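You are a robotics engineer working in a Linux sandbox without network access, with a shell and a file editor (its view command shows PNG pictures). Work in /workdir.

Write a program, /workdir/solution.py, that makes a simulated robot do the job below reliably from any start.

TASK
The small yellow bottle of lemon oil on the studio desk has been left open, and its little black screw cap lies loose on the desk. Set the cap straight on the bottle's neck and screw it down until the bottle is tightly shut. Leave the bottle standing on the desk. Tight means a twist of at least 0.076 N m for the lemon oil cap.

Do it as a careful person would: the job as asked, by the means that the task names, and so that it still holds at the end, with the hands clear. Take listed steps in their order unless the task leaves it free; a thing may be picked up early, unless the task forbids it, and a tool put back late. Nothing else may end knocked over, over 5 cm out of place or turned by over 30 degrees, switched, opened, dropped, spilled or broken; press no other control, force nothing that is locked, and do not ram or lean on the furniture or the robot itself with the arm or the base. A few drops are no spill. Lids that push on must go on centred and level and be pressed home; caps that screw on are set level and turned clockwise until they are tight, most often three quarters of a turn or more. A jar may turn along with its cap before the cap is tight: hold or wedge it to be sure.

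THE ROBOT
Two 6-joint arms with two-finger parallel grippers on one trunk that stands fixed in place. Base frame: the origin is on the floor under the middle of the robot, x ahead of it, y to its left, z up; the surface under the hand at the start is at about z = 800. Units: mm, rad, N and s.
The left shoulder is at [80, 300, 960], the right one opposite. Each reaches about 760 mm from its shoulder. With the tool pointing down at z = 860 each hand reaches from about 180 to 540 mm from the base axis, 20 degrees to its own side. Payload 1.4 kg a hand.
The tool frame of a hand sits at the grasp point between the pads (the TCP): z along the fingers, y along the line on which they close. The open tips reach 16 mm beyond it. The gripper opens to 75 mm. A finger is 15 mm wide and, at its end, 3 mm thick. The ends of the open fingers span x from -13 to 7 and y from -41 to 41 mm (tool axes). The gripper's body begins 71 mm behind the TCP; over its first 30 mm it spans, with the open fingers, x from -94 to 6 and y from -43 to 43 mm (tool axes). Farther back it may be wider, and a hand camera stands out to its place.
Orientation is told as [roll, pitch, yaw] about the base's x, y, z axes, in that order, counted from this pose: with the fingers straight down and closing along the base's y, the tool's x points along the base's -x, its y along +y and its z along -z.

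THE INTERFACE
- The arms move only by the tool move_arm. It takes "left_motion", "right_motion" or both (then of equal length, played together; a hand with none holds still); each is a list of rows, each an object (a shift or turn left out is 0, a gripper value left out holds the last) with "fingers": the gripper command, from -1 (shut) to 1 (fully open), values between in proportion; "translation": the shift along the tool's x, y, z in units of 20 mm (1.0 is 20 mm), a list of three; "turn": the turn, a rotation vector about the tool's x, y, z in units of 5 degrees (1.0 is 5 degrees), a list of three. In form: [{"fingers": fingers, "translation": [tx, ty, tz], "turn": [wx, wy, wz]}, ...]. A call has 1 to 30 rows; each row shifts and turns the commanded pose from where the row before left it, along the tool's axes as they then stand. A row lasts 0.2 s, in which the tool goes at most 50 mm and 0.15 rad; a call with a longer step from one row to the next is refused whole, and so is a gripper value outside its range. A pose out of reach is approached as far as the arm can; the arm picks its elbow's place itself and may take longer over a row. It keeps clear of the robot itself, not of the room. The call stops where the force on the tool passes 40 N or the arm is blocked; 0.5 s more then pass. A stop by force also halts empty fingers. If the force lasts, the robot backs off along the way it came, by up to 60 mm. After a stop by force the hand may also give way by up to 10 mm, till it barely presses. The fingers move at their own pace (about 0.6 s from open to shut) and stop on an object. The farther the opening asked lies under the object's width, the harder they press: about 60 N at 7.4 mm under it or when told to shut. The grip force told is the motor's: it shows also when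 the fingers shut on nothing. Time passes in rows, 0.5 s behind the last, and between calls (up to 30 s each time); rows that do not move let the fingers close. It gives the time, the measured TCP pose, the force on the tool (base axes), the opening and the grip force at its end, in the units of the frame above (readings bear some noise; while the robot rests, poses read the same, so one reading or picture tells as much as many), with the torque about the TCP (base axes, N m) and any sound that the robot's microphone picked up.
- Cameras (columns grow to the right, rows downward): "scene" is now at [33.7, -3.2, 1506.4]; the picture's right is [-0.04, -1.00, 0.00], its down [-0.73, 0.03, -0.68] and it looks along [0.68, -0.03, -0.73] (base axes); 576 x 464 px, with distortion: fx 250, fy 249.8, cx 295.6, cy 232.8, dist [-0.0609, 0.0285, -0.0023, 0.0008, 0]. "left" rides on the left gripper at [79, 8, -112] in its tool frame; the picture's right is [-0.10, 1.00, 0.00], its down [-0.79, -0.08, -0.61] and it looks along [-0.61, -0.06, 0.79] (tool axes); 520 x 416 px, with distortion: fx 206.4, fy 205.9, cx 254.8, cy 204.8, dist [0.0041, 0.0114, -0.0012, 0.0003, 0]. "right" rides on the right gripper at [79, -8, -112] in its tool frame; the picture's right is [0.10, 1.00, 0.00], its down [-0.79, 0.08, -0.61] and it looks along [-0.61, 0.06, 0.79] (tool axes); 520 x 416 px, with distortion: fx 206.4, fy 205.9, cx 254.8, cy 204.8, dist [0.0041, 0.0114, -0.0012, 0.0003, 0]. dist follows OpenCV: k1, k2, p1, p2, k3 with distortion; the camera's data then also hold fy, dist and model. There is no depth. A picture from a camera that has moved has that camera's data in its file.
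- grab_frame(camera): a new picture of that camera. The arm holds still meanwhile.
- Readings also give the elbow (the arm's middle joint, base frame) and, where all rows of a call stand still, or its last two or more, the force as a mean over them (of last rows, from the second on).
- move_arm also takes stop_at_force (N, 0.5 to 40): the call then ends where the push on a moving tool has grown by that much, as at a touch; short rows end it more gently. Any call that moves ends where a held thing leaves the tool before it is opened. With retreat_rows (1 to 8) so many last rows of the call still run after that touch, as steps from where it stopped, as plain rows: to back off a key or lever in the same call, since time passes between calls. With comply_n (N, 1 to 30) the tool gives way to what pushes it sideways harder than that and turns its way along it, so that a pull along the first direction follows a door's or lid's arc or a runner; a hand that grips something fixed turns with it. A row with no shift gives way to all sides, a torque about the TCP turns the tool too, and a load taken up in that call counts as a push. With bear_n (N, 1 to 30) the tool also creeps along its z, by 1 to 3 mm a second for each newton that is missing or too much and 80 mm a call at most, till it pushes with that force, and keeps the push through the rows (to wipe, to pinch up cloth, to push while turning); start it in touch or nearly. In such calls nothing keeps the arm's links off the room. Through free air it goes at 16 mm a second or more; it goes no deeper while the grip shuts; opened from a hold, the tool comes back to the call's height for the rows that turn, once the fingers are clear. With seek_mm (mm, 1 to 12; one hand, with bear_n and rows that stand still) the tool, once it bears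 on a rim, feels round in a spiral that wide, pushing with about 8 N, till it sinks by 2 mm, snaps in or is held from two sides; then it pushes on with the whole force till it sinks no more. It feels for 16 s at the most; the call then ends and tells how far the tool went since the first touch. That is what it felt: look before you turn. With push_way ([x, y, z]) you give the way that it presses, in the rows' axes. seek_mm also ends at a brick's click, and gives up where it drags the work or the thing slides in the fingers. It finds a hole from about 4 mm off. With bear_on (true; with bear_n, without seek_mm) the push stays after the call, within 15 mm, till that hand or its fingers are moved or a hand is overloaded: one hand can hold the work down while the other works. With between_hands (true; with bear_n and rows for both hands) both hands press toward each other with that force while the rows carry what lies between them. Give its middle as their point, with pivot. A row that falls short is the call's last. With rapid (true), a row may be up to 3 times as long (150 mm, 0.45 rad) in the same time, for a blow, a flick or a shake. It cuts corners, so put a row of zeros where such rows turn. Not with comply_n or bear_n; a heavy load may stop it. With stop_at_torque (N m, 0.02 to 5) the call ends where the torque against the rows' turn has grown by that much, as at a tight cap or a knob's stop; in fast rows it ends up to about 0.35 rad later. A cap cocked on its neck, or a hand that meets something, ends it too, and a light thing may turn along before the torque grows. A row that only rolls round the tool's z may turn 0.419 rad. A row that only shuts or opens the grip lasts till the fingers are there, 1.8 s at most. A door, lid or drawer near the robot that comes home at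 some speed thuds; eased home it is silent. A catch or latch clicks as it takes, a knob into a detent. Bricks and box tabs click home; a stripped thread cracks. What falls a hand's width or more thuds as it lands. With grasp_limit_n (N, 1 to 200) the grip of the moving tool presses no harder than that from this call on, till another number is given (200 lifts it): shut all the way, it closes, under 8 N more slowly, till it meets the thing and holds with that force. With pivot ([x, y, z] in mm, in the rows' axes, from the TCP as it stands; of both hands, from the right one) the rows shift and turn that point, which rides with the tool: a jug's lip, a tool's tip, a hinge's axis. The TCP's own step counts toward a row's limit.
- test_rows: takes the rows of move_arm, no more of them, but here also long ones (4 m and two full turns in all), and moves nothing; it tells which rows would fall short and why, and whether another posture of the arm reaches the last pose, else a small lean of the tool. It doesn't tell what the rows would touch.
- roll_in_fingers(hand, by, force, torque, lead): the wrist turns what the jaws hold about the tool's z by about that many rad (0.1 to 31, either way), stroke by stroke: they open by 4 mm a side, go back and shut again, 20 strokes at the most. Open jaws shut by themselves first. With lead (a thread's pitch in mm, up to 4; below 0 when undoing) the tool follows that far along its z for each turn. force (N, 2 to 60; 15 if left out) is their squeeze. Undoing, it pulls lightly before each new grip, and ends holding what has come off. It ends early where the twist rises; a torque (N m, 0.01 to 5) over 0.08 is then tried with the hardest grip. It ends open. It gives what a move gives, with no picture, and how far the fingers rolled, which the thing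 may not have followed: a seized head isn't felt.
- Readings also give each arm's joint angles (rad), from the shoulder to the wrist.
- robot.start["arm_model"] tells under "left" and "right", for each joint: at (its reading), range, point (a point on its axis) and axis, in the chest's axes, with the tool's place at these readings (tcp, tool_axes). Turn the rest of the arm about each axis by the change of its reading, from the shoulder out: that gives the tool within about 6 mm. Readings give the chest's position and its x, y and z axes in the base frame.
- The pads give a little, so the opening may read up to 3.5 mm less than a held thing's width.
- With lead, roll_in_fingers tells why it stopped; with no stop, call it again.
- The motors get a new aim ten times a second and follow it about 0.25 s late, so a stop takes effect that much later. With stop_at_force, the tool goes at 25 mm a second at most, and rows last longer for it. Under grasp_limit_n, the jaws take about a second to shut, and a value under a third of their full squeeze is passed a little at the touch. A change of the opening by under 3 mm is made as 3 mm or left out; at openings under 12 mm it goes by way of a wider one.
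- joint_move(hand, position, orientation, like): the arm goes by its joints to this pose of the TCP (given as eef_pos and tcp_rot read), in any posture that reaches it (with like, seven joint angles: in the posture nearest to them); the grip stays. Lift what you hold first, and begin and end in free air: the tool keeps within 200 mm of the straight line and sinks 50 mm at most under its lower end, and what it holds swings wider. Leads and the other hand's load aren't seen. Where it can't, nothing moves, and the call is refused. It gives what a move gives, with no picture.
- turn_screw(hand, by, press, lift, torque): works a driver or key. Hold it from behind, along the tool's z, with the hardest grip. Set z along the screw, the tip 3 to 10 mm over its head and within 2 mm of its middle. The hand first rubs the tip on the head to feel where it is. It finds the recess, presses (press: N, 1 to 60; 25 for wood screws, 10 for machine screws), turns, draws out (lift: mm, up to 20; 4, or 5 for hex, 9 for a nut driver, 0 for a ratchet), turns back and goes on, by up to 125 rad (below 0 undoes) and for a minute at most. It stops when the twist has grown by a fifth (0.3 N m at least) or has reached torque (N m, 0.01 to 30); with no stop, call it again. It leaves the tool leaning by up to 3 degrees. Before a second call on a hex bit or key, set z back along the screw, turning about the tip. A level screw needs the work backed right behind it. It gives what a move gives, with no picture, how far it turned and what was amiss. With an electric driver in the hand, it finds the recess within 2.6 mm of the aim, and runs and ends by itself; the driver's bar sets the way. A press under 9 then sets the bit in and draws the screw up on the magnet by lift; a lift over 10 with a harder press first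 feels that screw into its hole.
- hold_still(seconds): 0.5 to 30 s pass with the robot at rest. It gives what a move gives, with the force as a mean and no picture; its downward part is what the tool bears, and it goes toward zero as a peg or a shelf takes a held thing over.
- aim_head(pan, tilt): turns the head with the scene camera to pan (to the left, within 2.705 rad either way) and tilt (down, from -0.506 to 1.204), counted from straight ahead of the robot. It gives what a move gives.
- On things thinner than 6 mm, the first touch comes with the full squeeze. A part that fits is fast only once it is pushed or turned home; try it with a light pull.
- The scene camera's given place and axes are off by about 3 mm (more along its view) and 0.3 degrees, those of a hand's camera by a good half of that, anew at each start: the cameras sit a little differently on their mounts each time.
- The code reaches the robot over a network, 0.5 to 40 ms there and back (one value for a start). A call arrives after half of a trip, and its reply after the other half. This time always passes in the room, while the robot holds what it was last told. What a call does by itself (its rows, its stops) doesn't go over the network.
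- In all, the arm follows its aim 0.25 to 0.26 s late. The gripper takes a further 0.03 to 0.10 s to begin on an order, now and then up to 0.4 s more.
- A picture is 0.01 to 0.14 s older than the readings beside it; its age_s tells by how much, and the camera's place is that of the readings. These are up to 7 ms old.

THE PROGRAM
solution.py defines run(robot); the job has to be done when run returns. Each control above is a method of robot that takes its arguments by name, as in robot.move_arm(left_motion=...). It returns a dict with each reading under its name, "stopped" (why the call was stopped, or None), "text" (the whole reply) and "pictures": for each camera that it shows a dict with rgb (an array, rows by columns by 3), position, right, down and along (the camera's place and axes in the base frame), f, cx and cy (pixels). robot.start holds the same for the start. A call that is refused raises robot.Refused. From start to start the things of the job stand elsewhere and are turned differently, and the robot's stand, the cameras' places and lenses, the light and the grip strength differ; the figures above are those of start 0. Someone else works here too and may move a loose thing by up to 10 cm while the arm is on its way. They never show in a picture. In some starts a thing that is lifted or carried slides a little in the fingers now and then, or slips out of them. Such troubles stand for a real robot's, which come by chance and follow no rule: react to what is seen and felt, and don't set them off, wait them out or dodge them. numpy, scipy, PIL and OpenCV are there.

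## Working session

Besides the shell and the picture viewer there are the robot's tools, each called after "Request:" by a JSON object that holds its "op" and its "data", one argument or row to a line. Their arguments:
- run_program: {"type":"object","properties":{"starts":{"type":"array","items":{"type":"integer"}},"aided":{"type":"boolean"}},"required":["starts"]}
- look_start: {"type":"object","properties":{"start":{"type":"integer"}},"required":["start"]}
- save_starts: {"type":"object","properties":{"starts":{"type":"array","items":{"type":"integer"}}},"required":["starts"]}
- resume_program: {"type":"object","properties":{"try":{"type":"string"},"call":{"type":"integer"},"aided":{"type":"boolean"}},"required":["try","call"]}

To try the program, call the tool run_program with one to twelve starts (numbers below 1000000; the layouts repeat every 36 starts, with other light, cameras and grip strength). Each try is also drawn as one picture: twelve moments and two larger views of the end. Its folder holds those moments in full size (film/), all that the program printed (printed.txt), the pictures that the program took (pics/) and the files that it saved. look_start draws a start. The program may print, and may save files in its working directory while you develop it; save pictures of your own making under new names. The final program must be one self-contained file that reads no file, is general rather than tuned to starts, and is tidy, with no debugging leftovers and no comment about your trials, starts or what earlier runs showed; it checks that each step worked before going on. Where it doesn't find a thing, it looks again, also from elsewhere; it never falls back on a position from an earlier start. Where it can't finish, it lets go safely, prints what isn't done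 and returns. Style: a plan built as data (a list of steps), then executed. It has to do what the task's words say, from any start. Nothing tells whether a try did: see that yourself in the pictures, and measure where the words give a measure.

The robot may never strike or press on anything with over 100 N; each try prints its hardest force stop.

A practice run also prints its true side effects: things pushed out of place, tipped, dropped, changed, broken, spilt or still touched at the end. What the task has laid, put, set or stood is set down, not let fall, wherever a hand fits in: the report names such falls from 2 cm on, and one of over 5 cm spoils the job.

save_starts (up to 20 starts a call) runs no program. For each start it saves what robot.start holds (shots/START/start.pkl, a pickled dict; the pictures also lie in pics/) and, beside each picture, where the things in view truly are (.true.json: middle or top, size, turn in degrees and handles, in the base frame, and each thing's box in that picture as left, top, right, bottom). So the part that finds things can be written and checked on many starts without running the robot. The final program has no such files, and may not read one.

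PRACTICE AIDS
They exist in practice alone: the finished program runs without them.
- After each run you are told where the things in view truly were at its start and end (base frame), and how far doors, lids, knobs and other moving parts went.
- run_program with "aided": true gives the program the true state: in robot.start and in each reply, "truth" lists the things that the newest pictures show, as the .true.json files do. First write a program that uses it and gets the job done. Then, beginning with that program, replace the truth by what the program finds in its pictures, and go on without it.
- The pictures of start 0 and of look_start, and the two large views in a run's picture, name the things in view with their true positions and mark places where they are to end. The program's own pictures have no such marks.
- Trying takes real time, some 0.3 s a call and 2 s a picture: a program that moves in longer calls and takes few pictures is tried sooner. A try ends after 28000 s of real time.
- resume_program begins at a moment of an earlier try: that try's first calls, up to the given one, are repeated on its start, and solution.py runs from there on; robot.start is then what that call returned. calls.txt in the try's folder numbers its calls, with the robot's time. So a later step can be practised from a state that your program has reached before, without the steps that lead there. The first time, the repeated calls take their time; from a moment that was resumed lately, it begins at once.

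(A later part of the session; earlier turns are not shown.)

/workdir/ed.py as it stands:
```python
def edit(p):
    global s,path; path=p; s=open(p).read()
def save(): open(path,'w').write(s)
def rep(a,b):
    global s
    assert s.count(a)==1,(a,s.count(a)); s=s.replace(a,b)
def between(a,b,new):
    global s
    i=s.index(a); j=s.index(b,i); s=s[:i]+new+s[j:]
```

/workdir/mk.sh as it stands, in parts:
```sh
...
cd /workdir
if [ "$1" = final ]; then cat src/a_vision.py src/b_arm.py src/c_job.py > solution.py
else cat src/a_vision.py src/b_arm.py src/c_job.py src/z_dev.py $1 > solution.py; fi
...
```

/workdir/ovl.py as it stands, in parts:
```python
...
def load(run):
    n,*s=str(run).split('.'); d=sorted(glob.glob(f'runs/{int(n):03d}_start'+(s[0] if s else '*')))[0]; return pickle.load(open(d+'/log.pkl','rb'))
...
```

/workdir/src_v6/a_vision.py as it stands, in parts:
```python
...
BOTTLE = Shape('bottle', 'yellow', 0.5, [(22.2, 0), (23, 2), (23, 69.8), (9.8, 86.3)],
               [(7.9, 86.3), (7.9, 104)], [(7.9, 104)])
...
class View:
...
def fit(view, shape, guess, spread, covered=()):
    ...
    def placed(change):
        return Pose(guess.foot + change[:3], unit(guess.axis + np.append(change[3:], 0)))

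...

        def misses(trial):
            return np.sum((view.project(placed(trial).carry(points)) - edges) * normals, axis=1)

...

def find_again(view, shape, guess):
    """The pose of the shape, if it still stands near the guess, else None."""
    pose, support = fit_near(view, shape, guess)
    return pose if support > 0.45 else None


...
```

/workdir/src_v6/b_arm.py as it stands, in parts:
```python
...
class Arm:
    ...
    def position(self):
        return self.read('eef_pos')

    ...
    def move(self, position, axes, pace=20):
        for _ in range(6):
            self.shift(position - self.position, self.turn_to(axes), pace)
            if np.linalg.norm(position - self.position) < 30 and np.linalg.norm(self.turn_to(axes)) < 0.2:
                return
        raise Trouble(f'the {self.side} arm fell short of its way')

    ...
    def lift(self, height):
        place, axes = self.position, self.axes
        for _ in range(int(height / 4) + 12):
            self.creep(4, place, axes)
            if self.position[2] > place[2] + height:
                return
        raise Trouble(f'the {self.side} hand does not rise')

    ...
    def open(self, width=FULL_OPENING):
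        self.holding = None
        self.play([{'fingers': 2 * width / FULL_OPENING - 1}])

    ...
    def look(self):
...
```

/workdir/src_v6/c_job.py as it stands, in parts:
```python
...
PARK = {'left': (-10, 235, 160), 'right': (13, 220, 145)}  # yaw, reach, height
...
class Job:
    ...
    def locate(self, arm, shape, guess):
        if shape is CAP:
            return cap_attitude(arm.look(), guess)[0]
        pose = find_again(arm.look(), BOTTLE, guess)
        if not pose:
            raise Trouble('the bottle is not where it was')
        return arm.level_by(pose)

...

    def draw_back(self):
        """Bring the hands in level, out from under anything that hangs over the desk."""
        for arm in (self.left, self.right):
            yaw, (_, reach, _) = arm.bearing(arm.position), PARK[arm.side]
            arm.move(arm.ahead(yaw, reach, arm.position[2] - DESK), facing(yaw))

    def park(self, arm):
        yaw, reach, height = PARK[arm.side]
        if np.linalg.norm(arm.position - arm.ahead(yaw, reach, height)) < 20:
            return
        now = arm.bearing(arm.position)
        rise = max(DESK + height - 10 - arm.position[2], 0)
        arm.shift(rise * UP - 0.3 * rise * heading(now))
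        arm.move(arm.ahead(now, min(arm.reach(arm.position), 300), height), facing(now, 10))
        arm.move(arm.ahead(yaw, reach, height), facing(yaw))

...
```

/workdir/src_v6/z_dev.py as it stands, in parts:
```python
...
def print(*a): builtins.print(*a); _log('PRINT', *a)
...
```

```bash
cd /workdir; python - <<'E'
import glob,pickle,numpy as np,json
seen={}
for f in glob.glob('shots/*/start.pkl'):
    s=int(f.split('/')[1]); st=pickle.load(open(f,'rb'))
    d=json.load(open(f'shots/{s}/pics/000_scene.true.json')); d=d if isinstance(d,list) else d.get('things',d)
    h=[t['centre'] for t in d if t['name']=='headphones'][:1]
    seen.setdefault((tuple(int(round(x,-1)) for x in st['left_eef_pos'][:2]),tuple(int(round(x)) for x in np.degrees(st['left_tcp_rot'])[2:]/5),str(h)),[]).append(s)
for k,v in sorted(seen.items()): print(k,v)
E
python - <<'E'
import ed
ed.edit('src/c_job.py')
ed.between("    def draw_back(self):","    def park(self, arm):",'''    def draw_back(self):
        """Bring the hands straight in, away from anything that hangs over the desk."""
        for arm in (self.left, self.right):
            _, reach, _ = PARK[arm.side]
            arm.move(np.append(arm.base[0] + reach, arm.position[1:]), arm.axes)

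''')
ed.rep("find_again(arm.look(), BOTTLE, guess)\n","find_again(arm.look(), BOTTLE, guess, 0.35 if self.capped else 0.45)  # a cap hides the neck\n")
ed.save()
ed.edit('src/a_vision.py')
ed.rep("def find_again(view, shape, guess):","def find_again(view, shape, guess, least_support=0.45):")
ed.rep("return pose if support > 0.45 else None","return pose if support > least_support else None")
ed.rep("def misses(trial):","def misses(candidate):")
ed.rep("placed(trial)","placed(candidate)")
ed.save()
ed.edit('src/b_arm.py')
ed.rep("int(height / 4) + 12","int(height / 4) + 22")
ed.save()
E
./mk.sh final; awk 'length>112{print FILENAME": "FNR": "length}' solution.py
```

```text
((300, 300), (0,), '[[421.0, 295.0, 842.0]]') [4]
((310, 300), (0,), '[[421.0, 295.0, 842.0]]') [3, 26, 2, 25, 13, 19, 22, 28]
((310, 300), (0,), '[[421.0, 345.0, 842.0]]') [12]
((310, 300), (0,), '[[471.0, 245.0, 842.0]]') [10, 18, 1]
((310, 300), (0,), '[[471.0, 295.0, 842.0]]') [8, 5, 17, 35, 11, 14, 29, 15, 32, 16, 34]
((310, 300), (0,), '[[471.0, 345.0, 842.0]]') [33, 21, 9, 24]
((390, 300), (0,), '[[521.0, 345.0, 842.0]]') [6]
((400, 300), (0,), '[[521.0, 245.0, 842.0]]') [27, 0, 31]
((400, 300), (0,), '[[521.0, 295.0, 842.0]]') [30, 7, 20]
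((400, 300), (0,), '[[521.0, 345.0, 842.0]]') [23]
```

Request:
{"op": "run_program", "data": {
  "starts": [228,199,200,201,203,205,207,208,209,210,212,213]
}}

```text
start 228: the program ran to its end; ended at 426 s after 515 calls; force stops 0; side effects: none; picture: runs/051_start228/film.png
truly, at the start (base frame, mm): lemon oil bottle middle [530.0, -104.0, 852.0], turned -3.0 degrees; headphones middle [421.0, 345.0, 842.0], turned -70.0 degrees; microphone boom middle [415.0, -355.0, 1027.0], turned to -0.0 degrees (shut -5.0, open 45.0); left control key middle [267.0, 236.0, 678.0], slid to -0.0 (shut 0.0, open 2.0); left alt key middle [267.0, 207.0, 678.0], slid to -0.0 (shut 0.0, open 2.0); function key middle [267.0, 182.0, 678.0], slid to -0.0 (shut 0.0, open 2.0); lemon oil cap middle [430.0, 90.0, 811.0], turned -90.0 degrees; headphone lead middle [395.0, 523.0, 808.0]; right arrow key middle [267.0, -91.0, 678.0], slid to -0.0 (shut 0.0, open 2.0); down arrow key middle [267.0, -72.0, 678.0], slid to -0.0 (shut 0.0, open 2.0); gate pedal footswitch middle [566.0, -192.0, 847.0], slid to -0.0 (shut 0.0, open 4.0); space bar middle [267.0, 110.0, 678.0], slid to -0.0 (shut 0.0, open 2.0); left arrow key middle [267.0, -52.0, 678.0], slid to -0.0 (shut 0.0, open 2.0); gate pedal middle [600.0, -195.0, 820.0], turned -95.0 degrees; computer keyboard middle [309.0, 70.0, 667.0], turned -90.0 degrees; chorus pedal footswitch middle [596.0, -117.0, 847.0], slid to -0.0 (shut 0.0, open 4.0)
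truly, at the end (base frame, mm): lemon oil bottle middle [540.0, -99.0, 852.0], turned -102.0 degrees; headphones middle [421.0, 345.0, 842.0], turned -70.0 degrees; microphone boom middle [415.0, -356.0, 1027.0], turned to -0.1 degrees (shut -5.0, open 45.0); left control key middle [267.0, 236.0, 678.0], slid to -0.0 (shut 0.0, open 2.0); left alt key middle [267.0, 207.0, 678.0], slid to -0.0 (shut 0.0, open 2.0); function key middle [267.0, 182.0, 678.0], slid to -0.0 (shut 0.0, open 2.0); lemon oil cap middle [540.0, -99.0, 897.0], turned -56.0 degrees; gate pedal footswitch middle [566.0, -192.0, 847.0], slid to -0.0 (shut 0.0, open 4.0); right arrow key middle [267.0, -91.0, 678.0], slid to -0.0 (shut 0.0, open 2.0); space bar middle [267.0, 110.0, 678.0], slid to -0.0 (shut 0.0, open 2.0); down arrow key middle [267.0, -72.0, 678.0], slid to -0.0 (shut 0.0, open 2.0); headphone lead middle [395.0, 523.0, 808.0]; left arrow key middle [267.0, -52.0, 678.0], slid to -0.0 (shut 0.0, open 2.0); computer keyboard middle [309.0, 70.0, 667.0], turned -90.0 degrees; gate pedal middle [600.0, -195.0, 820.0], turned -95.0 degrees; chorus pedal footswitch middle [598.0, -118.0, 847.0], slid to -0.0 (shut 0.0, open 4.0)
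truly, parts that move: microphone boom turns from -5 (shut) to 45 (open) degrees: -0 at the start, -0.1 to -0 on the way, -0.1 at the end; left control key slides from 0 (shut) to 2 (open) mm: -0 at the start, -0 to -0 on the way, -0 at the end; left alt key slides from 0 (shut) to 2 (open) mm: -0 at the start, -0 to -0 on the way, -0 at the end; function key slides from 0 (shut) to 2 (open) mm: -0 at the start, -0 to -0 on the way, -0 at the end; right arrow key slides from 0 (shut) to 2 (open) mm: -0 at the start, -0 to -0 on the way, -0 at the end; down arrow key slides from 0 (shut) to 2 (open) mm: -0 at the start, -0 to -0 on the way, -0 at the end; gate pedal footswitch slides from 0 (shut) to 4 (open) mm: -0 at the start, -0 to -0 on the way, -0 at the end; space bar slides from 0 (shut) to 2 (open) mm: -0 at the start, -0 to -0 on the way, -0 at the end
The bottle stands on the desk, shut with a twist of 0.18 N m.

start 199: the program ran to its end; ended at 457 s after 546 calls; force stops 0; side effects: none; picture: runs/051_start199/film.png
truly, at the start (base frame, mm): lemon oil bottle middle [484.0, 21.0, 852.0], turned -78.0 degrees; headphones middle [421.0, 295.0, 842.0], turned -70.0 degrees; headphone lead middle [395.0, 473.0, 808.0]; chorus pedal footswitch middle [596.0, -167.0, 847.0], slid to -0.0 (shut 0.0, open 4.0); gate pedal middle [600.0, -245.0, 820.0], turned -95.0 degrees; microphone boom middle [415.0, -405.0, 1027.0], turned to -0.0 degrees (shut -5.0, open 45.0); left control key middle [267.0, 186.0, 678.0], slid to -0.0 (shut 0.0, open 2.0); gate pedal level knob middle [635.0, -233.0, 848.0], turned to 108.0 degrees (shut 0.0, open 270.0); gate pedal depth knob middle [633.0, -263.0, 848.0], turned to 108.0 degrees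 (shut 0.0, open 270.0); right arrow key middle [267.0, -141.0, 678.0], slid to -0.0 (shut 0.0, open 2.0); left alt key middle [267.0, 157.0, 678.0], slid to -0.0 (shut 0.0, open 2.0); chorus pedal middle [630.0, -165.0, 820.0], turned -86.0 degrees; down arrow key middle [267.0, -122.0, 678.0], slid to -0.0 (shut 0.0, open 2.0); left arrow key middle [267.0, -102.0, 678.0], slid to -0.0 (shut 0.0, open 2.0); function key middle [267.0, 132.0, 678.0], slid to -0.0 (shut 0.0, open 2.0); preamp power switch middle [632.0, -340.0, 911.0], turned to 38.0 degrees (shut 0.0, open 38.0)
truly, at the end (base frame, mm): lemon oil bottle middle [488.0, 21.0, 852.0], turned 176.0 degrees; headphones middle [421.0, 295.0, 842.0], turned -70.0 degrees; microphone boom middle [415.0, -405.0, 1027.0], turned to -0.0 degrees (shut -5.0, open 45.0); headphone lead middle [395.0, 473.0, 808.0]; right arrow key middle [267.0, -141.0, 678.0], slid to -0.0 (shut 0.0, open 2.0); left control key middle [267.0, 186.0, 678.0], slid to -0.0 (shut 0.0, open 2.0); down arrow key middle [267.0, -122.0, 678.0], slid to -0.0 (shut 0.0, open 2.0); left alt key middle [267.0, 157.0, 678.0], slid to -0.0 (shut 0.0, open 2.0); left arrow key middle [267.0, -102.0, 678.0], slid to -0.0 (shut 0.0, open 2.0); gate pedal footswitch middle [566.0, -242.0, 847.0], slid to -0.0 (shut 0.0, open 4.0); function key middle [267.0, 132.0, 678.0], slid to -0.0 (shut 0.0, open 2.0); lemon oil cap middle [488.0, 21.0, 897.0], turned -45.0 degrees; right control key middle [267.0, -46.0, 678.0], slid to -0.0 (shut 0.0, open 2.0); chorus pedal footswitch middle [596.0, -167.0, 847.0], slid to -0.0 (shut 0.0, open 4.0); space bar middle [267.0, 60.0, 678.0], slid to -0.0 (shut 0.0, open 2.0); gate pedal middle [600.0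, -245.0, 820.0], turned -95.0 degrees
truly, parts that move: chorus pedal footswitch slides from 0 (shut) to 4 (open) mm: -0 at the start, -0 to -0 on the way, -0 at the end; microphone boom turns from -5 (shut) to 45 (open) degrees: -0 at the start, -0 to -0 on the way, -0 at the end; left control key slides from 0 (shut) to 2 (open) mm: -0 at the start, -0 to -0 on the way, -0 at the end; gate pedal level knob turns from 0 (shut) to 270 (open) degrees: 108 at the start, 108 to 108 on the way, 108 at the end; gate pedal depth knob turns from 0 (shut) to 270 (open) degrees: 108 at the start, 108 to 108 on the way, 108 at the end; right arrow key slides from 0 (shut) to 2 (open) mm: -0 at the start, -0 to -0 on the way, -0 at the end; left alt key slides from 0 (shut) to 2 (open) mm: -0 at the start, -0 to -0 on the way, -0 at the end; down arrow key slides from 0 (shut) to 2 (open) mm: -0 at the start, -0 to -0 on the way, -0 at the end
The bottle stands on the desk, shut with a twist of 0.17 N m.

start 200: the program ran to its end; ended at 464 s after 557 calls; force stops 0; side effects: none; picture: runs/051_start200/film.png
truly, at the start (base frame, mm): lemon oil bottle middle [510.0, -173.0, 852.0], turned 146.0 degrees; headphones middle [521.0, 295.0, 842.0], turned -70.0 degrees; headphone lead middle [495.0, 473.0, 808.0]; left control key middle [367.0, 186.0, 678.0], slid to -0.0 (shut 0.0, open 2.0); left alt key middle [367.0, 157.0, 678.0], slid to -0.0 (shut 0.0, open 2.0); x key middle [391.0, 140.0, 678.0], slid to -0.0 (shut 0.0, open 2.0); right arrow key middle [367.0, -141.0, 678.0], slid to -0.0 (shut 0.0, open 2.0); function key middle [367.0, 132.0, 678.0], slid to -0.0 (shut 0.0, open 2.0); microphone boom middle [515.0, -405.0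, 1027.0], turned to -0.0 degrees (shut -5.0, open 45.0); c key middle [391.0, 121.0, 678.0], slid to -0.0 (shut 0.0, open 2.0); down arrow key middle [367.0, -122.0, 678.0], slid to -0.0 (shut 0.0, open 2.0); up arrow key middle [387.0, -122.0, 678.0], slid to -0.0 (shut 0.0, open 2.0); v key middle [391.0, 101.0, 678.0], slid to -0.0 (shut 0.0, open 2.0); left arrow key middle [367.0, -102.0, 678.0], slid to -0.0 (shut 0.0, open 2.0); lemon oil cap middle [530.0, 40.0, 811.0], turned -90.0 degrees; b key middle [391.0, 82.0, 678.0], slid to -0.0 (shut 0.0, open 2.0)
truly, at the end (base frame, mm): lemon oil bottle middle [519.0, -173.0, 852.0], turned 46.0 degrees; headphones middle [521.0, 295.0, 842.0], turned -70.0 degrees; lemon oil cap middle [519.0, -173.0, 897.0], turned -61.0 degrees; microphone boom middle [515.0, -405.0, 1027.0], turned to -0.0 degrees (shut -5.0, open 45.0); left control key middle [367.0, 186.0, 678.0], slid to -0.0 (shut 0.0, open 2.0); right arrow key middle [367.0, -141.0, 678.0], slid to -0.0 (shut 0.0, open 2.0); left shift key middle [391.0, 185.0, 678.0], slid to -0.0 (shut 0.0, open 2.0); left alt key middle [367.0, 157.0, 678.0], slid to -0.0 (shut 0.0, open 2.0); down arrow key middle [367.0, -122.0, 678.0], slid to -0.0 (shut 0.0, open 2.0); function key middle [367.0, 132.0, 678.0], slid to -0.0 (shut 0.0, open 2.0); left arrow key middle [367.0, -102.0, 678.0], slid to -0.0 (shut 0.0, open 2.0); headphone lead middle [495.0, 473.0, 808.0]; v key middle [391.0, 101.0, 678.0], slid to -0.0 (shut 0.0, open 2.0); b key middle [391.0, 82.0, 678.0], slid to -0.0 (shut 0.0, open 2.0); right control key middle [367.0, -46.0, 678.0], slid to -0.0 (shut 0.0, open 2.0); right shift key middle [391.0, -56.0, 678.0], slid to -0.0 (shut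 0.0, open 2.0)
truly, parts that move: left control key slides from 0 (shut) to 2 (open) mm: -0 at the start, -0 to -0 on the way, -0 at the end; left alt key slides from 0 (shut) to 2 (open) mm: -0 at the start, -0 to -0 on the way, -0 at the end; x key slides from 0 (shut) to 2 (open) mm: -0 at the start, -0 to -0 on the way, -0 at the end; right arrow key slides from 0 (shut) to 2 (open) mm: -0 at the start, -0 to -0 on the way, -0 at the end; function key slides from 0 (shut) to 2 (open) mm: -0 at the start, -0 to -0 on the way, -0 at the end; microphone boom turns from -5 (shut) to 45 (open) degrees: -0 at the start, -0 to -0 on the way, -0 at the end; c key slides from 0 (shut) to 2 (open) mm: -0 at the start, -0 to -0 on the way, -0 at the end; down arrow key slides from 0 (shut) to 2 (open) mm: -0 at the start, -0 to -0 on the way, -0 at the end
The bottle stands on the desk, shut with a twist of 0.25 N m.

start 201: the program ran to its end; ended at 469 s after 560 calls; force stops 0; side effects: none; picture: runs/051_start201/film.png
truly, at the start (base frame, mm): lemon oil bottle middle [565.0, 72.0, 852.0], turned 75.0 degrees; headphones middle [471.0, 345.0, 842.0], turned -70.0 degrees; left control key middle [317.0, 236.0, 678.0], slid to -0.0 (shut 0.0, open 2.0); microphone boom middle [465.0, -355.0, 1027.0], turned to -0.0 degrees (shut -5.0, open 45.0); left alt key middle [317.0, 207.0, 678.0], slid to -0.0 (shut 0.0, open 2.0); function key middle [317.0, 182.0, 678.0], slid to -0.0 (shut 0.0, open 2.0); headphone lead middle [445.0, 523.0, 808.0]; space bar middle [317.0, 110.0, 678.0], slid to -0.0 (shut 0.0, open 2.0); lemon oil cap middle [480.0, 90.0, 811.0], turned -90.0 degrees; right arrow key middle [317.0, -91.0, 678.0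], slid to -0.0 (shut 0.0, open 2.0); down arrow key middle [317.0, -72.0, 678.0], slid to -0.0 (shut 0.0, open 2.0); computer keyboard middle [359.0, 70.0, 667.0], turned -90.0 degrees; left arrow key middle [317.0, -52.0, 678.0], slid to -0.0 (shut 0.0, open 2.0); gate pedal footswitch middle [616.0, -192.0, 847.0], slid to -0.0 (shut 0.0, open 4.0); right alt key middle [317.0, 34.0, 678.0], slid to -0.0 (shut 0.0, open 2.0); right control key middle [317.0, 4.0, 678.0], slid to -0.0 (shut 0.0, open 2.0)
truly, at the end (base frame, mm): lemon oil bottle middle [569.0, 71.0, 852.0], turned -30.0 degrees; headphones middle [471.0, 345.0, 842.0], turned -70.0 degrees; microphone boom middle [465.0, -355.0, 1027.0], turned to -0.0 degrees (shut -5.0, open 45.0); left control key middle [317.0, 236.0, 678.0], slid to -0.0 (shut 0.0, open 2.0); left alt key middle [317.0, 207.0, 678.0], slid to -0.0 (shut 0.0, open 2.0); function key middle [317.0, 182.0, 678.0], slid to -0.0 (shut 0.0, open 2.0); right arrow key middle [317.0, -91.0, 678.0], slid to -0.0 (shut 0.0, open 2.0); space bar middle [317.0, 110.0, 678.0], slid to -0.0 (shut 0.0, open 2.0); down arrow key middle [317.0, -72.0, 678.0], slid to -0.0 (shut 0.0, open 2.0); left arrow key middle [317.0, -52.0, 678.0], slid to -0.0 (shut 0.0, open 2.0); lemon oil cap middle [569.0, 71.0, 897.0], turned -46.0 degrees; headphone lead middle [445.0, 523.0, 808.0]; computer keyboard middle [359.0, 70.0, 667.0], turned -90.0 degrees; right alt key middle [317.0, 34.0, 678.0], slid to -0.0 (shut 0.0, open 2.0); gate pedal footswitch middle [616.0, -192.0, 847.0], slid to -0.0 (shut 0.0, open 4.0); right control key middle [317.0, 4.0, 678.0], slid to -0.0 (shut 0.0, open 2.0)
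truly, parts that move: left control key slides from 0 (shut) to 2 (open) mm: -0 at the start, -0 to -0 on the way, -0 at the end; microphone boom turns from -5 (shut) to 45 (open) degrees: -0 at the start, -0 to -0 on the way, -0 at the end; left alt key slides from 0 (shut) to 2 (open) mm: -0 at the start, -0 to -0 on the way, -0 at the end; function key slides from 0 (shut) to 2 (open) mm: -0 at the start, -0 to -0 on the way, -0 at the end; space bar slides from 0 (shut) to 2 (open) mm: -0 at the start, -0 to -0 on the way, -0 at the end; right arrow key slides from 0 (shut) to 2 (open) mm: -0 at the start, -0 to -0 on the way, -0 at the end; down arrow key slides from 0 (shut) to 2 (open) mm: -0 at the start, -0 to -0 on the way, -0 at the end; left arrow key slides from 0 (shut) to 2 (open) mm: -0 at the start, -0 to -0 on the way, -0 at the end
The bottle stands on the desk, shut with a twist of 0.22 N m.

start 203: the program ran to its end; ended at 444 s after 514 calls; force stops 0; side effects: none; picture: runs/051_start203/film.png
truly, at the start (base frame, mm): lemon oil bottle middle [445.0, -8.0, 852.0], turned -153.0 degrees; headphones middle [521.0, 345.0, 842.0], turned -70.0 degrees; left control key middle [367.0, 236.0, 678.0], slid to -0.0 (shut 0.0, open 2.0); left alt key middle [367.0, 207.0, 678.0], slid to -0.0 (shut 0.0, open 2.0); function key middle [367.0, 182.0, 678.0], slid to -0.0 (shut 0.0, open 2.0); headphone lead middle [495.0, 523.0, 808.0]; v key middle [391.0, 151.0, 678.0], slid to -0.0 (shut 0.0, open 2.0); microphone boom middle [515.0, -355.0, 1027.0], turned to -0.0 degrees (shut -5.0, open 45.0); lemon oil cap middle [530.0, 90.0, 811.0], turned -90.0 degrees; b key middle [391.0, 132.0, 678.0], slid to -0.0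 (shut 0.0, open 2.0); n key middle [391.0, 112.0, 678.0], slid to -0.0 (shut 0.0, open 2.0); space bar middle [367.0, 110.0, 678.0], slid to -0.0 (shut 0.0, open 2.0); m key middle [391.0, 93.0, 678.0], slid to -0.0 (shut 0.0, open 2.0); right arrow key middle [367.0, -91.0, 678.0], slid to -0.0 (shut 0.0, open 2.0); computer mouse middle [440.0, -480.0, 679.0], turned -98.0 degrees; comma key middle [391.0, 73.0, 678.0], slid to -0.0 (shut 0.0, open 2.0)
truly, at the end (base frame, mm): lemon oil bottle middle [450.0, -3.0, 852.0], turned 106.0 degrees; headphones middle [521.0, 345.0, 842.0], turned -70.0 degrees; microphone boom middle [515.0, -355.0, 1027.0], turned to -0.0 degrees (shut -5.0, open 45.0); left control key middle [367.0, 236.0, 678.0], slid to -0.0 (shut 0.0, open 2.0); left alt key middle [367.0, 207.0, 678.0], slid to -0.0 (shut 0.0, open 2.0); function key middle [367.0, 182.0, 678.0], slid to -0.0 (shut 0.0, open 2.0); lemon oil cap middle [450.0, -3.0, 897.0], turned -40.0 degrees; right arrow key middle [367.0, -91.0, 678.0], slid to -0.0 (shut 0.0, open 2.0); space bar middle [367.0, 110.0, 678.0], slid to -0.0 (shut 0.0, open 2.0); down arrow key middle [367.0, -72.0, 678.0], slid to -0.0 (shut 0.0, open 2.0); up arrow key middle [387.0, -72.0, 678.0], slid to -0.0 (shut 0.0, open 2.0); left arrow key middle [367.0, -52.0, 678.0], slid to -0.0 (shut 0.0, open 2.0); headphone lead middle [495.0, 523.0, 808.0]; computer keyboard middle [409.0, 70.0, 667.0], turned -90.0 degrees; right alt key middle [367.0, 34.0, 678.0], slid to -0.0 (shut 0.0, open 2.0); right shift key middle [391.0, -6.0, 678.0], slid to -0.0 (shut 0.0, open 2.0)
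truly, parts that move: left control key slides from 0 (shut) to 2 (open) mm: -0 at the start, -0 to -0 on the way, -0 at the end; left alt key slides from 0 (shut) to 2 (open) mm: -0 at the start, -0 to -0 on the way, -0 at the end; function key slides from 0 (shut) to 2 (open) mm: -0 at the start, -0 to -0 on the way, -0 at the end; v key slides from 0 (shut) to 2 (open) mm: -0 at the start, -0 to -0 on the way, -0 at the end; microphone boom turns from -5 (shut) to 45 (open) degrees: -0 at the start, -0 to -0 on the way, -0 at the end; b key slides from 0 (shut) to 2 (open) mm: -0 at the start, -0 to -0 on the way, -0 at the end; n key slides from 0 (shut) to 2 (open) mm: -0 at the start, -0 to -0 on the way, -0 at the end; space bar slides from 0 (shut) to 2 (open) mm: -0 at the start, -0 to -0 on the way, -0 at the end
The bottle stands on the desk, shut with a twist of 0.17 N m.

start 205: the program ran to its end; ended at 423 s after 480 calls; force stops 0; side effects: none; picture: runs/051_start205/film.png
truly, at the start (base frame, mm): lemon oil bottle middle [525.0, 20.0, 852.0], turned -8.0 degrees; headphones middle [421.0, 295.0, 842.0], turned -70.0 degrees; headphone lead middle [395.0, 473.0, 808.0]; chorus pedal footswitch middle [596.0, -167.0, 847.0], slid to -0.0 (shut 0.0, open 4.0); gate pedal middle [600.0, -245.0, 820.0], turned -95.0 degrees; microphone boom middle [415.0, -405.0, 1027.0], turned to -0.0 degrees (shut -5.0, open 45.0); left control key middle [267.0, 186.0, 678.0], slid to -0.0 (shut 0.0, open 2.0); gate pedal level knob middle [635.0, -233.0, 848.0], turned to 108.0 degrees (shut 0.0, open 270.0); gate pedal depth knob middle [633.0, -263.0, 848.0], turned to 108.0 degrees (shut 0.0, open 270.0); right arrow key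 middle [267.0, -141.0, 678.0], slid to -0.0 (shut 0.0, open 2.0); left alt key middle [267.0, 157.0, 678.0], slid to -0.0 (shut 0.0, open 2.0); chorus pedal middle [630.0, -165.0, 820.0], turned -86.0 degrees; down arrow key middle [267.0, -122.0, 678.0], slid to -0.0 (shut 0.0, open 2.0); left arrow key middle [267.0, -102.0, 678.0], slid to -0.0 (shut 0.0, open 2.0); function key middle [267.0, 132.0, 678.0], slid to -0.0 (shut 0.0, open 2.0); pick box lid middle [620.0, -85.0, 849.0], turned -78.0 degrees
truly, at the end (base frame, mm): lemon oil bottle middle [518.0, 20.0, 852.0], turned -114.0 degrees; headphones middle [421.0, 295.0, 842.0], turned -70.0 degrees; microphone boom middle [415.0, -405.0, 1027.0], turned to -0.0 degrees (shut -5.0, open 45.0); headphone lead middle [395.0, 473.0, 808.0]; right arrow key middle [267.0, -141.0, 678.0], slid to -0.0 (shut 0.0, open 2.0); left control key middle [267.0, 186.0, 678.0], slid to -0.0 (shut 0.0, open 2.0); down arrow key middle [267.0, -122.0, 678.0], slid to -0.0 (shut 0.0, open 2.0); left alt key middle [267.0, 157.0, 678.0], slid to -0.0 (shut 0.0, open 2.0); left arrow key middle [267.0, -102.0, 678.0], slid to -0.0 (shut 0.0, open 2.0); function key middle [267.0, 132.0, 678.0], slid to -0.0 (shut 0.0, open 2.0); gate pedal footswitch middle [566.0, -242.0, 847.0], slid to -0.0 (shut 0.0, open 4.0); lemon oil cap middle [518.0, 20.0, 897.0], turned -50.0 degrees; right control key middle [267.0, -46.0, 678.0], slid to -0.0 (shut 0.0, open 2.0); space bar middle [267.0, 60.0, 678.0], slid to -0.0 (shut 0.0, open 2.0); chorus pedal footswitch middle [596.0, -167.0, 847.0], slid to -0.0 (shut 0.0, open 4.0); gate pedal middle [600.0, -245.0, 820.0], turned -95.0 degrees
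truly, parts that move: chorus pedal footswitch slides from 0 (shut) to 4 (open) mm: -0 at the start, -0 to -0 on the way, -0 at the end; microphone boom turns from -5 (shut) to 45 (open) degrees: -0 at the start, -0 to -0 on the way, -0 at the end; left control key slides from 0 (shut) to 2 (open) mm: -0 at the start, -0 to -0 on the way, -0 at the end; gate pedal level knob turns from 0 (shut) to 270 (open) degrees: 108 at the start, 108 to 108 on the way, 108 at the end; gate pedal depth knob turns from 0 (shut) to 270 (open) degrees: 108 at the start, 108 to 108 on the way, 108 at the end; right arrow key slides from 0 (shut) to 2 (open) mm: -0 at the start, -0 to -0 on the way, -0 at the end; left alt key slides from 0 (shut) to 2 (open) mm: -0 at the start, -0 to -0 on the way, -0 at the end; down arrow key slides from 0 (shut) to 2 (open) mm: -0 at the start, -0 to -0 on the way, -0 at the end
The bottle stands on the desk, shut with a twist of 0.22 N m.

start 207: the program ran to its end; ended at 472 s after 560 calls; force stops 0; side effects: none; picture: runs/051_start207/film.png
truly, at the start (base frame, mm): lemon oil bottle middle [487.0, -179.0, 852.0], turned -30.0 degrees; headphones middle [521.0, 245.0, 842.0], turned -70.0 degrees; headphone lead middle [495.0, 423.0, 808.0]; right arrow key middle [367.0, -191.0, 678.0], slid to -0.0 (shut 0.0, open 2.0); microphone boom middle [515.0, -455.0, 1027.0], turned to -0.0 degrees (shut -5.0, open 45.0); down arrow key middle [367.0, -172.0, 678.0], slid to -0.0 (shut 0.0, open 2.0); left arrow key middle [367.0, -152.0, 678.0], slid to -0.0 (shut 0.0, open 2.0); left control key middle [367.0, 136.0, 678.0], slid to -0.0 (shut 0.0, open 2.0); left alt key middle [367.0, 107.0, 678.0], slid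 to -0.0 (shut 0.0, open 2.0); right control key middle [367.0, -96.0, 678.0], slid to -0.0 (shut 0.0, open 2.0); function key middle [367.0, 82.0, 678.0], slid to -0.0 (shut 0.0, open 2.0); gate pedal middle [700.0, -295.0, 820.0], turned -95.0 degrees; chorus pedal footswitch middle [696.0, -217.0, 847.0], slid to -0.0 (shut 0.0, open 4.0); right alt key middle [367.0, -66.0, 678.0], slid to -0.0 (shut 0.0, open 2.0); lemon oil cap middle [530.0, -10.0, 811.0], turned -90.0 degrees; monitor controller source dial middle [735.0, 370.0, 867.0], turned to 0.0 degrees (shut 0.0, open 150.0)
truly, at the end (base frame, mm): lemon oil bottle middle [502.0, -172.0, 852.0], turned -126.0 degrees; headphones middle [521.0, 245.0, 842.0], turned -70.0 degrees; lemon oil cap middle [502.0, -172.0, 897.0], turned -56.0 degrees; right arrow key middle [367.0, -191.0, 678.0], slid to -0.0 (shut 0.0, open 2.0); down arrow key middle [367.0, -172.0, 678.0], slid to -0.0 (shut 0.0, open 2.0); left arrow key middle [367.0, -152.0, 678.0], slid to -0.0 (shut 0.0, open 2.0); up arrow key middle [387.0, -172.0, 678.0], slid to -0.0 (shut 0.0, open 2.0); headphone lead middle [495.0, 423.0, 808.0]; left control key middle [367.0, 136.0, 678.0], slid to -0.0 (shut 0.0, open 2.0); right control key middle [367.0, -96.0, 678.0], slid to -0.0 (shut 0.0, open 2.0); left shift key middle [391.0, 135.0, 678.0], slid to -0.0 (shut 0.0, open 2.0); right shift key middle [391.0, -106.0, 678.0], slid to -0.0 (shut 0.0, open 2.0); microphone boom middle [515.0, -455.0, 1027.0], turned to -0.0 degrees (shut -5.0, open 45.0); left alt key middle [367.0, 107.0, 678.0], slid to -0.0 (shut 0.0, open 2.0); z key middle [391.0, 110.0, 678.0], slid to -0.0 (shut 0.0, open 2.0); right alt key middle [367.0,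 -66.0, 678.0], slid to -0.0 (shut 0.0, open 2.0)
truly, parts that move: right arrow key slides from 0 (shut) to 2 (open) mm: -0 at the start, -0 to -0 on the way, -0 at the end; microphone boom turns from -5 (shut) to 45 (open) degrees: -0 at the start, -0 to -0 on the way, -0 at the end; down arrow key slides from 0 (shut) to 2 (open) mm: -0 at the start, -0 to -0 on the way, -0 at the end; left arrow key slides from 0 (shut) to 2 (open) mm: -0 at the start, -0 to -0 on the way, -0 at the end; left control key slides from 0 (shut) to 2 (open) mm: -0 at the start, -0 to -0 on the way, -0 at the end; left alt key slides from 0 (shut) to 2 (open) mm: -0 at the start, -0 to -0 on the way, -0 at the end; right control key slides from 0 (shut) to 2 (open) mm: -0 at the start, -0 to -0 on the way, -0 at the end; function key slides from 0 (shut) to 2 (open) mm: -0 at the start, -0 to -0 on the way, -0 at the end
The bottle stands on the desk, shut with a twist of 0.15 N m.

start 208: the program ran to its end; ended at 454 s after 529 calls; force stops 0; side effects: none; picture: runs/051_start208/film.png
truly, at the start (base frame, mm): lemon oil bottle middle [517.0, -76.0, 852.0], turned -110.0 degrees; headphones middle [421.0, 295.0, 842.0], turned -70.0 degrees; headphone lead middle [395.0, 473.0, 808.0]; chorus pedal footswitch middle [596.0, -167.0, 847.0], slid to -0.0 (shut 0.0, open 4.0); gate pedal middle [600.0, -245.0, 820.0], turned -95.0 degrees; microphone boom middle [415.0, -405.0, 1027.0], turned to -0.0 degrees (shut -5.0, open 45.0); left control key middle [267.0, 186.0, 678.0], slid to -0.0 (shut 0.0, open 2.0); gate pedal depth knob middle [633.0, -263.0, 848.0], turned to 108.0 degrees (shut 0.0, open 270.0); chorus pedal middle [630.0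, -165.0, 820.0], turned -86.0 degrees; left alt key middle [267.0, 157.0, 678.0], slid to -0.0 (shut 0.0, open 2.0); preamp power switch middle [632.0, -340.0, 911.0], turned to 38.0 degrees (shut 0.0, open 38.0); pick box lid middle [620.0, -85.0, 849.0], turned -78.0 degrees; lemon oil cap middle [430.0, 40.0, 811.0], turned -90.0 degrees; pick box middle [620.0, -85.0, 823.0], turned -78.0 degrees; chorus pedal depth knob middle [665.0, -178.0, 848.0], turned to 108.0 degrees (shut 0.0, open 270.0); chorus pedal level knob middle [663.0, -148.0, 848.0], turned to 108.0 degrees (shut 0.0, open 270.0)
truly, at the end (base frame, mm): lemon oil bottle middle [523.0, -72.0, 852.0], turned 144.0 degrees; headphones middle [421.0, 295.0, 842.0], turned -70.0 degrees; microphone boom middle [415.0, -405.0, 1027.0], turned to -0.0 degrees (shut -5.0, open 45.0); headphone lead middle [395.0, 473.0, 808.0]; left control key middle [267.0, 186.0, 678.0], slid to -0.0 (shut 0.0, open 2.0); left alt key middle [267.0, 157.0, 678.0], slid to -0.0 (shut 0.0, open 2.0); lemon oil cap middle [523.0, -72.0, 897.0], turned -57.0 degrees; right control key middle [267.0, -46.0, 678.0], slid to -0.0 (shut 0.0, open 2.0); space bar middle [267.0, 60.0, 678.0], slid to -0.0 (shut 0.0, open 2.0); gate pedal middle [600.0, -245.0, 820.0], turned -95.0 degrees; monitor controller mono switch middle [632.0, 305.0, 868.0], turned to -0.0 degrees (shut 0.0, open 38.0); right alt key middle [267.0, -16.0, 678.0], slid to -0.0 (shut 0.0, open 2.0); monitor controller mute switch middle [632.0, 350.0, 868.0], turned to -0.0 degrees (shut 0.0, open 38.0); computer keyboard middle [309.0, 20.0, 667.0], turned -90.0 degrees; chorus pedal middle [630.0, -165.0, 820.0], turned -86.0 degrees; monitor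 controller source dial middle [635.0, 420.0, 867.0], turned to 0.0 degrees (shut 0.0, open 150.0)
truly, parts that move: chorus pedal footswitch slides from 0 (shut) to 4 (open) mm: -0 at the start, -0 to -0 on the way, -0 at the end; microphone boom turns from -5 (shut) to 45 (open) degrees: -0 at the start, -0 to -0 on the way, -0 at the end; left control key slides from 0 (shut) to 2 (open) mm: -0 at the start, -0 to -0 on the way, -0 at the end; gate pedal depth knob turns from 0 (shut) to 270 (open) degrees: 108 at the start, 108 to 108 on the way, 108 at the end; left alt key slides from 0 (shut) to 2 (open) mm: -0 at the start, -0 to -0 on the way, -0 at the end; preamp power switch turns from 0 (shut) to 38 (open) degrees: 38 at the start, 38 to 38 on the way, 38 at the end; chorus pedal depth knob turns from 0 (shut) to 270 (open) degrees: 108 at the start, 108 to 108 on the way, 108 at the end; chorus pedal level knob turns from 0 (shut) to 270 (open) degrees: 108 at the start, 108 to 108 on the way, 108 at the end
The bottle stands on the desk, shut with a twist of 0.19 N m.

start 209: the program ran to its end; ended at 467 s after 547 calls; force stops 0; side effects: none; picture: runs/051_start209/film.png
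truly, at the start (base frame, mm): lemon oil bottle middle [558.0, -14.0, 852.0], turned -141.0 degrees; headphones middle [471.0, 295.0, 842.0], turned -70.0 degrees; headphone lead middle [445.0, 473.0, 808.0]; microphone boom middle [465.0, -405.0, 1027.0], turned to -0.0 degrees (shut -5.0, open 45.0); left control key middle [317.0, 186.0, 678.0], slid to -0.0 (shut 0.0, open 2.0); left alt key middle [317.0, 157.0, 678.0], slid to -0.0 (shut 0.0, open 2.0); right arrow key middle [317.0, -141.0, 678.0], slid to -0.0 (shut 0.0, open 2.0); function key middle [317.0, 132.0, 678.0], slid to -0.0 (shut 0.0, open 2.0); down arrow key middle [317.0, -122.0, 678.0], slid to -0.0 (shut 0.0, open 2.0); left arrow key middle [317.0, -102.0, 678.0], slid to -0.0 (shut 0.0, open 2.0); gate pedal footswitch middle [616.0, -242.0, 847.0], slid to -0.0 (shut 0.0, open 4.0); space bar middle [317.0, 60.0, 678.0], slid to -0.0 (shut 0.0, open 2.0); lemon oil cap middle [480.0, 40.0, 811.0], turned -90.0 degrees; right control key middle [317.0, -46.0, 678.0], slid to -0.0 (shut 0.0, open 2.0); right alt key middle [317.0, -16.0, 678.0], slid to -0.0 (shut 0.0, open 2.0); gate pedal middle [650.0, -245.0, 820.0], turned -95.0 degrees
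truly, at the end (base frame, mm): lemon oil bottle middle [561.0, -8.0, 852.0], turned 123.0 degrees; headphones middle [471.0, 295.0, 842.0], turned -70.0 degrees; microphone boom middle [465.0, -405.0, 1027.0], turned to -0.0 degrees (shut -5.0, open 45.0); right arrow key middle [317.0, -141.0, 678.0], slid to -0.0 (shut 0.0, open 2.0); left control key middle [317.0, 186.0, 678.0], slid to -0.0 (shut 0.0, open 2.0); down arrow key middle [317.0, -122.0, 678.0], slid to -0.0 (shut 0.0, open 2.0); left alt key middle [317.0, 157.0, 678.0], slid to -0.0 (shut 0.0, open 2.0); headphone lead middle [445.0, 473.0, 808.0]; left arrow key middle [317.0, -102.0, 678.0], slid to -0.0 (shut 0.0, open 2.0); function key middle [317.0, 132.0, 678.0], slid to -0.0 (shut 0.0, open 2.0); right control key middle [317.0, -46.0, 678.0], slid to -0.0 (shut 0.0, open 2.0); space bar middle [317.0, 60.0, 678.0], slid to -0.0 (shut 0.0, open 2.0); right alt key middle [317.0, -16.0, 678.0], slid to -0.0 (shut 0.0, open 2.0); lemon oil cap middle [561.0, -8.0, 897.0], turned -42.0 degrees; computer keyboard middle [359.0, 20.0, 667.0], turned -90.0 degrees; gate pedal middle [650.0, -245.0, 820.0], turned -95.0 degrees
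truly, parts that move: microphone boom turns from -5 (shut) to 45 (open) degrees: -0 at the start, -0 to -0 on the way, -0 at the end; left control key slides from 0 (shut) to 2 (open) mm: -0 at the start, -0 to -0 on the way, -0 at the end; left alt key slides from 0 (shut) to 2 (open) mm: -0 at the start, -0 to -0 on the way, -0 at the end; right arrow key slides from 0 (shut) to 2 (open) mm: -0 at the start, -0 to -0 on the way, -0 at the end; function key slides from 0 (shut) to 2 (open) mm: -0 at the start, -0 to -0 on the way, -0 at the end; down arrow key slides from 0 (shut) to 2 (open) mm: -0 at the start, -0 to -0 on the way, -0 at the end; left arrow key slides from 0 (shut) to 2 (open) mm: -0 at the start, -0 to -0 on the way, -0 at the end; gate pedal footswitch slides from 0 (shut) to 4 (open) mm: -0 at the start, -0 to -0 on the way, -0 at the end
The bottle stands on the desk, shut with a twist of 0.17 N m.

start 210: the program ran to its end; ended at 482 s after 607 calls; force stops 0; side effects: none; picture: runs/051_start210/film.png
truly, at the start (base frame, mm): lemon oil bottle middle [601.0, -69.0, 852.0], turned -11.0 degrees; headphones middle [521.0, 295.0, 842.0], turned -70.0 degrees; headphone lead middle [495.0, 473.0, 808.0]; left shift key middle [391.0, 185.0, 678.0], slid to -0.0 (shut 0.0, open 2.0); left control key middle [367.0, 186.0, 678.0], slid to -0.0 (shut 0.0, open 2.0); z key middle [391.0, 160.0, 678.0], slid to -0.0 (shut 0.0, open 2.0); left alt key middle [367.0, 157.0, 678.0], slid to -0.0 (shut 0.0, open 2.0); x key middle [391.0, 140.0, 678.0], slid to -0.0 (shut 0.0, open 2.0); right arrow key middle [367.0, -141.0, 678.0], slid to -0.0 (shut 0.0, open 2.0); function key middle [367.0, 132.0, 678.0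], slid to -0.0 (shut 0.0, open 2.0); microphone boom middle [515.0, -405.0, 1027.0], turned to -0.0 degrees (shut -5.0, open 45.0); c key middle [391.0, 121.0, 678.0], slid to -0.0 (shut 0.0, open 2.0); down arrow key middle [367.0, -122.0, 678.0], slid to -0.0 (shut 0.0, open 2.0); up arrow key middle [387.0, -122.0, 678.0], slid to -0.0 (shut 0.0, open 2.0); v key middle [391.0, 101.0, 678.0], slid to -0.0 (shut 0.0, open 2.0); left arrow key middle [367.0, -102.0, 678.0], slid to -0.0 (shut 0.0, open 2.0)
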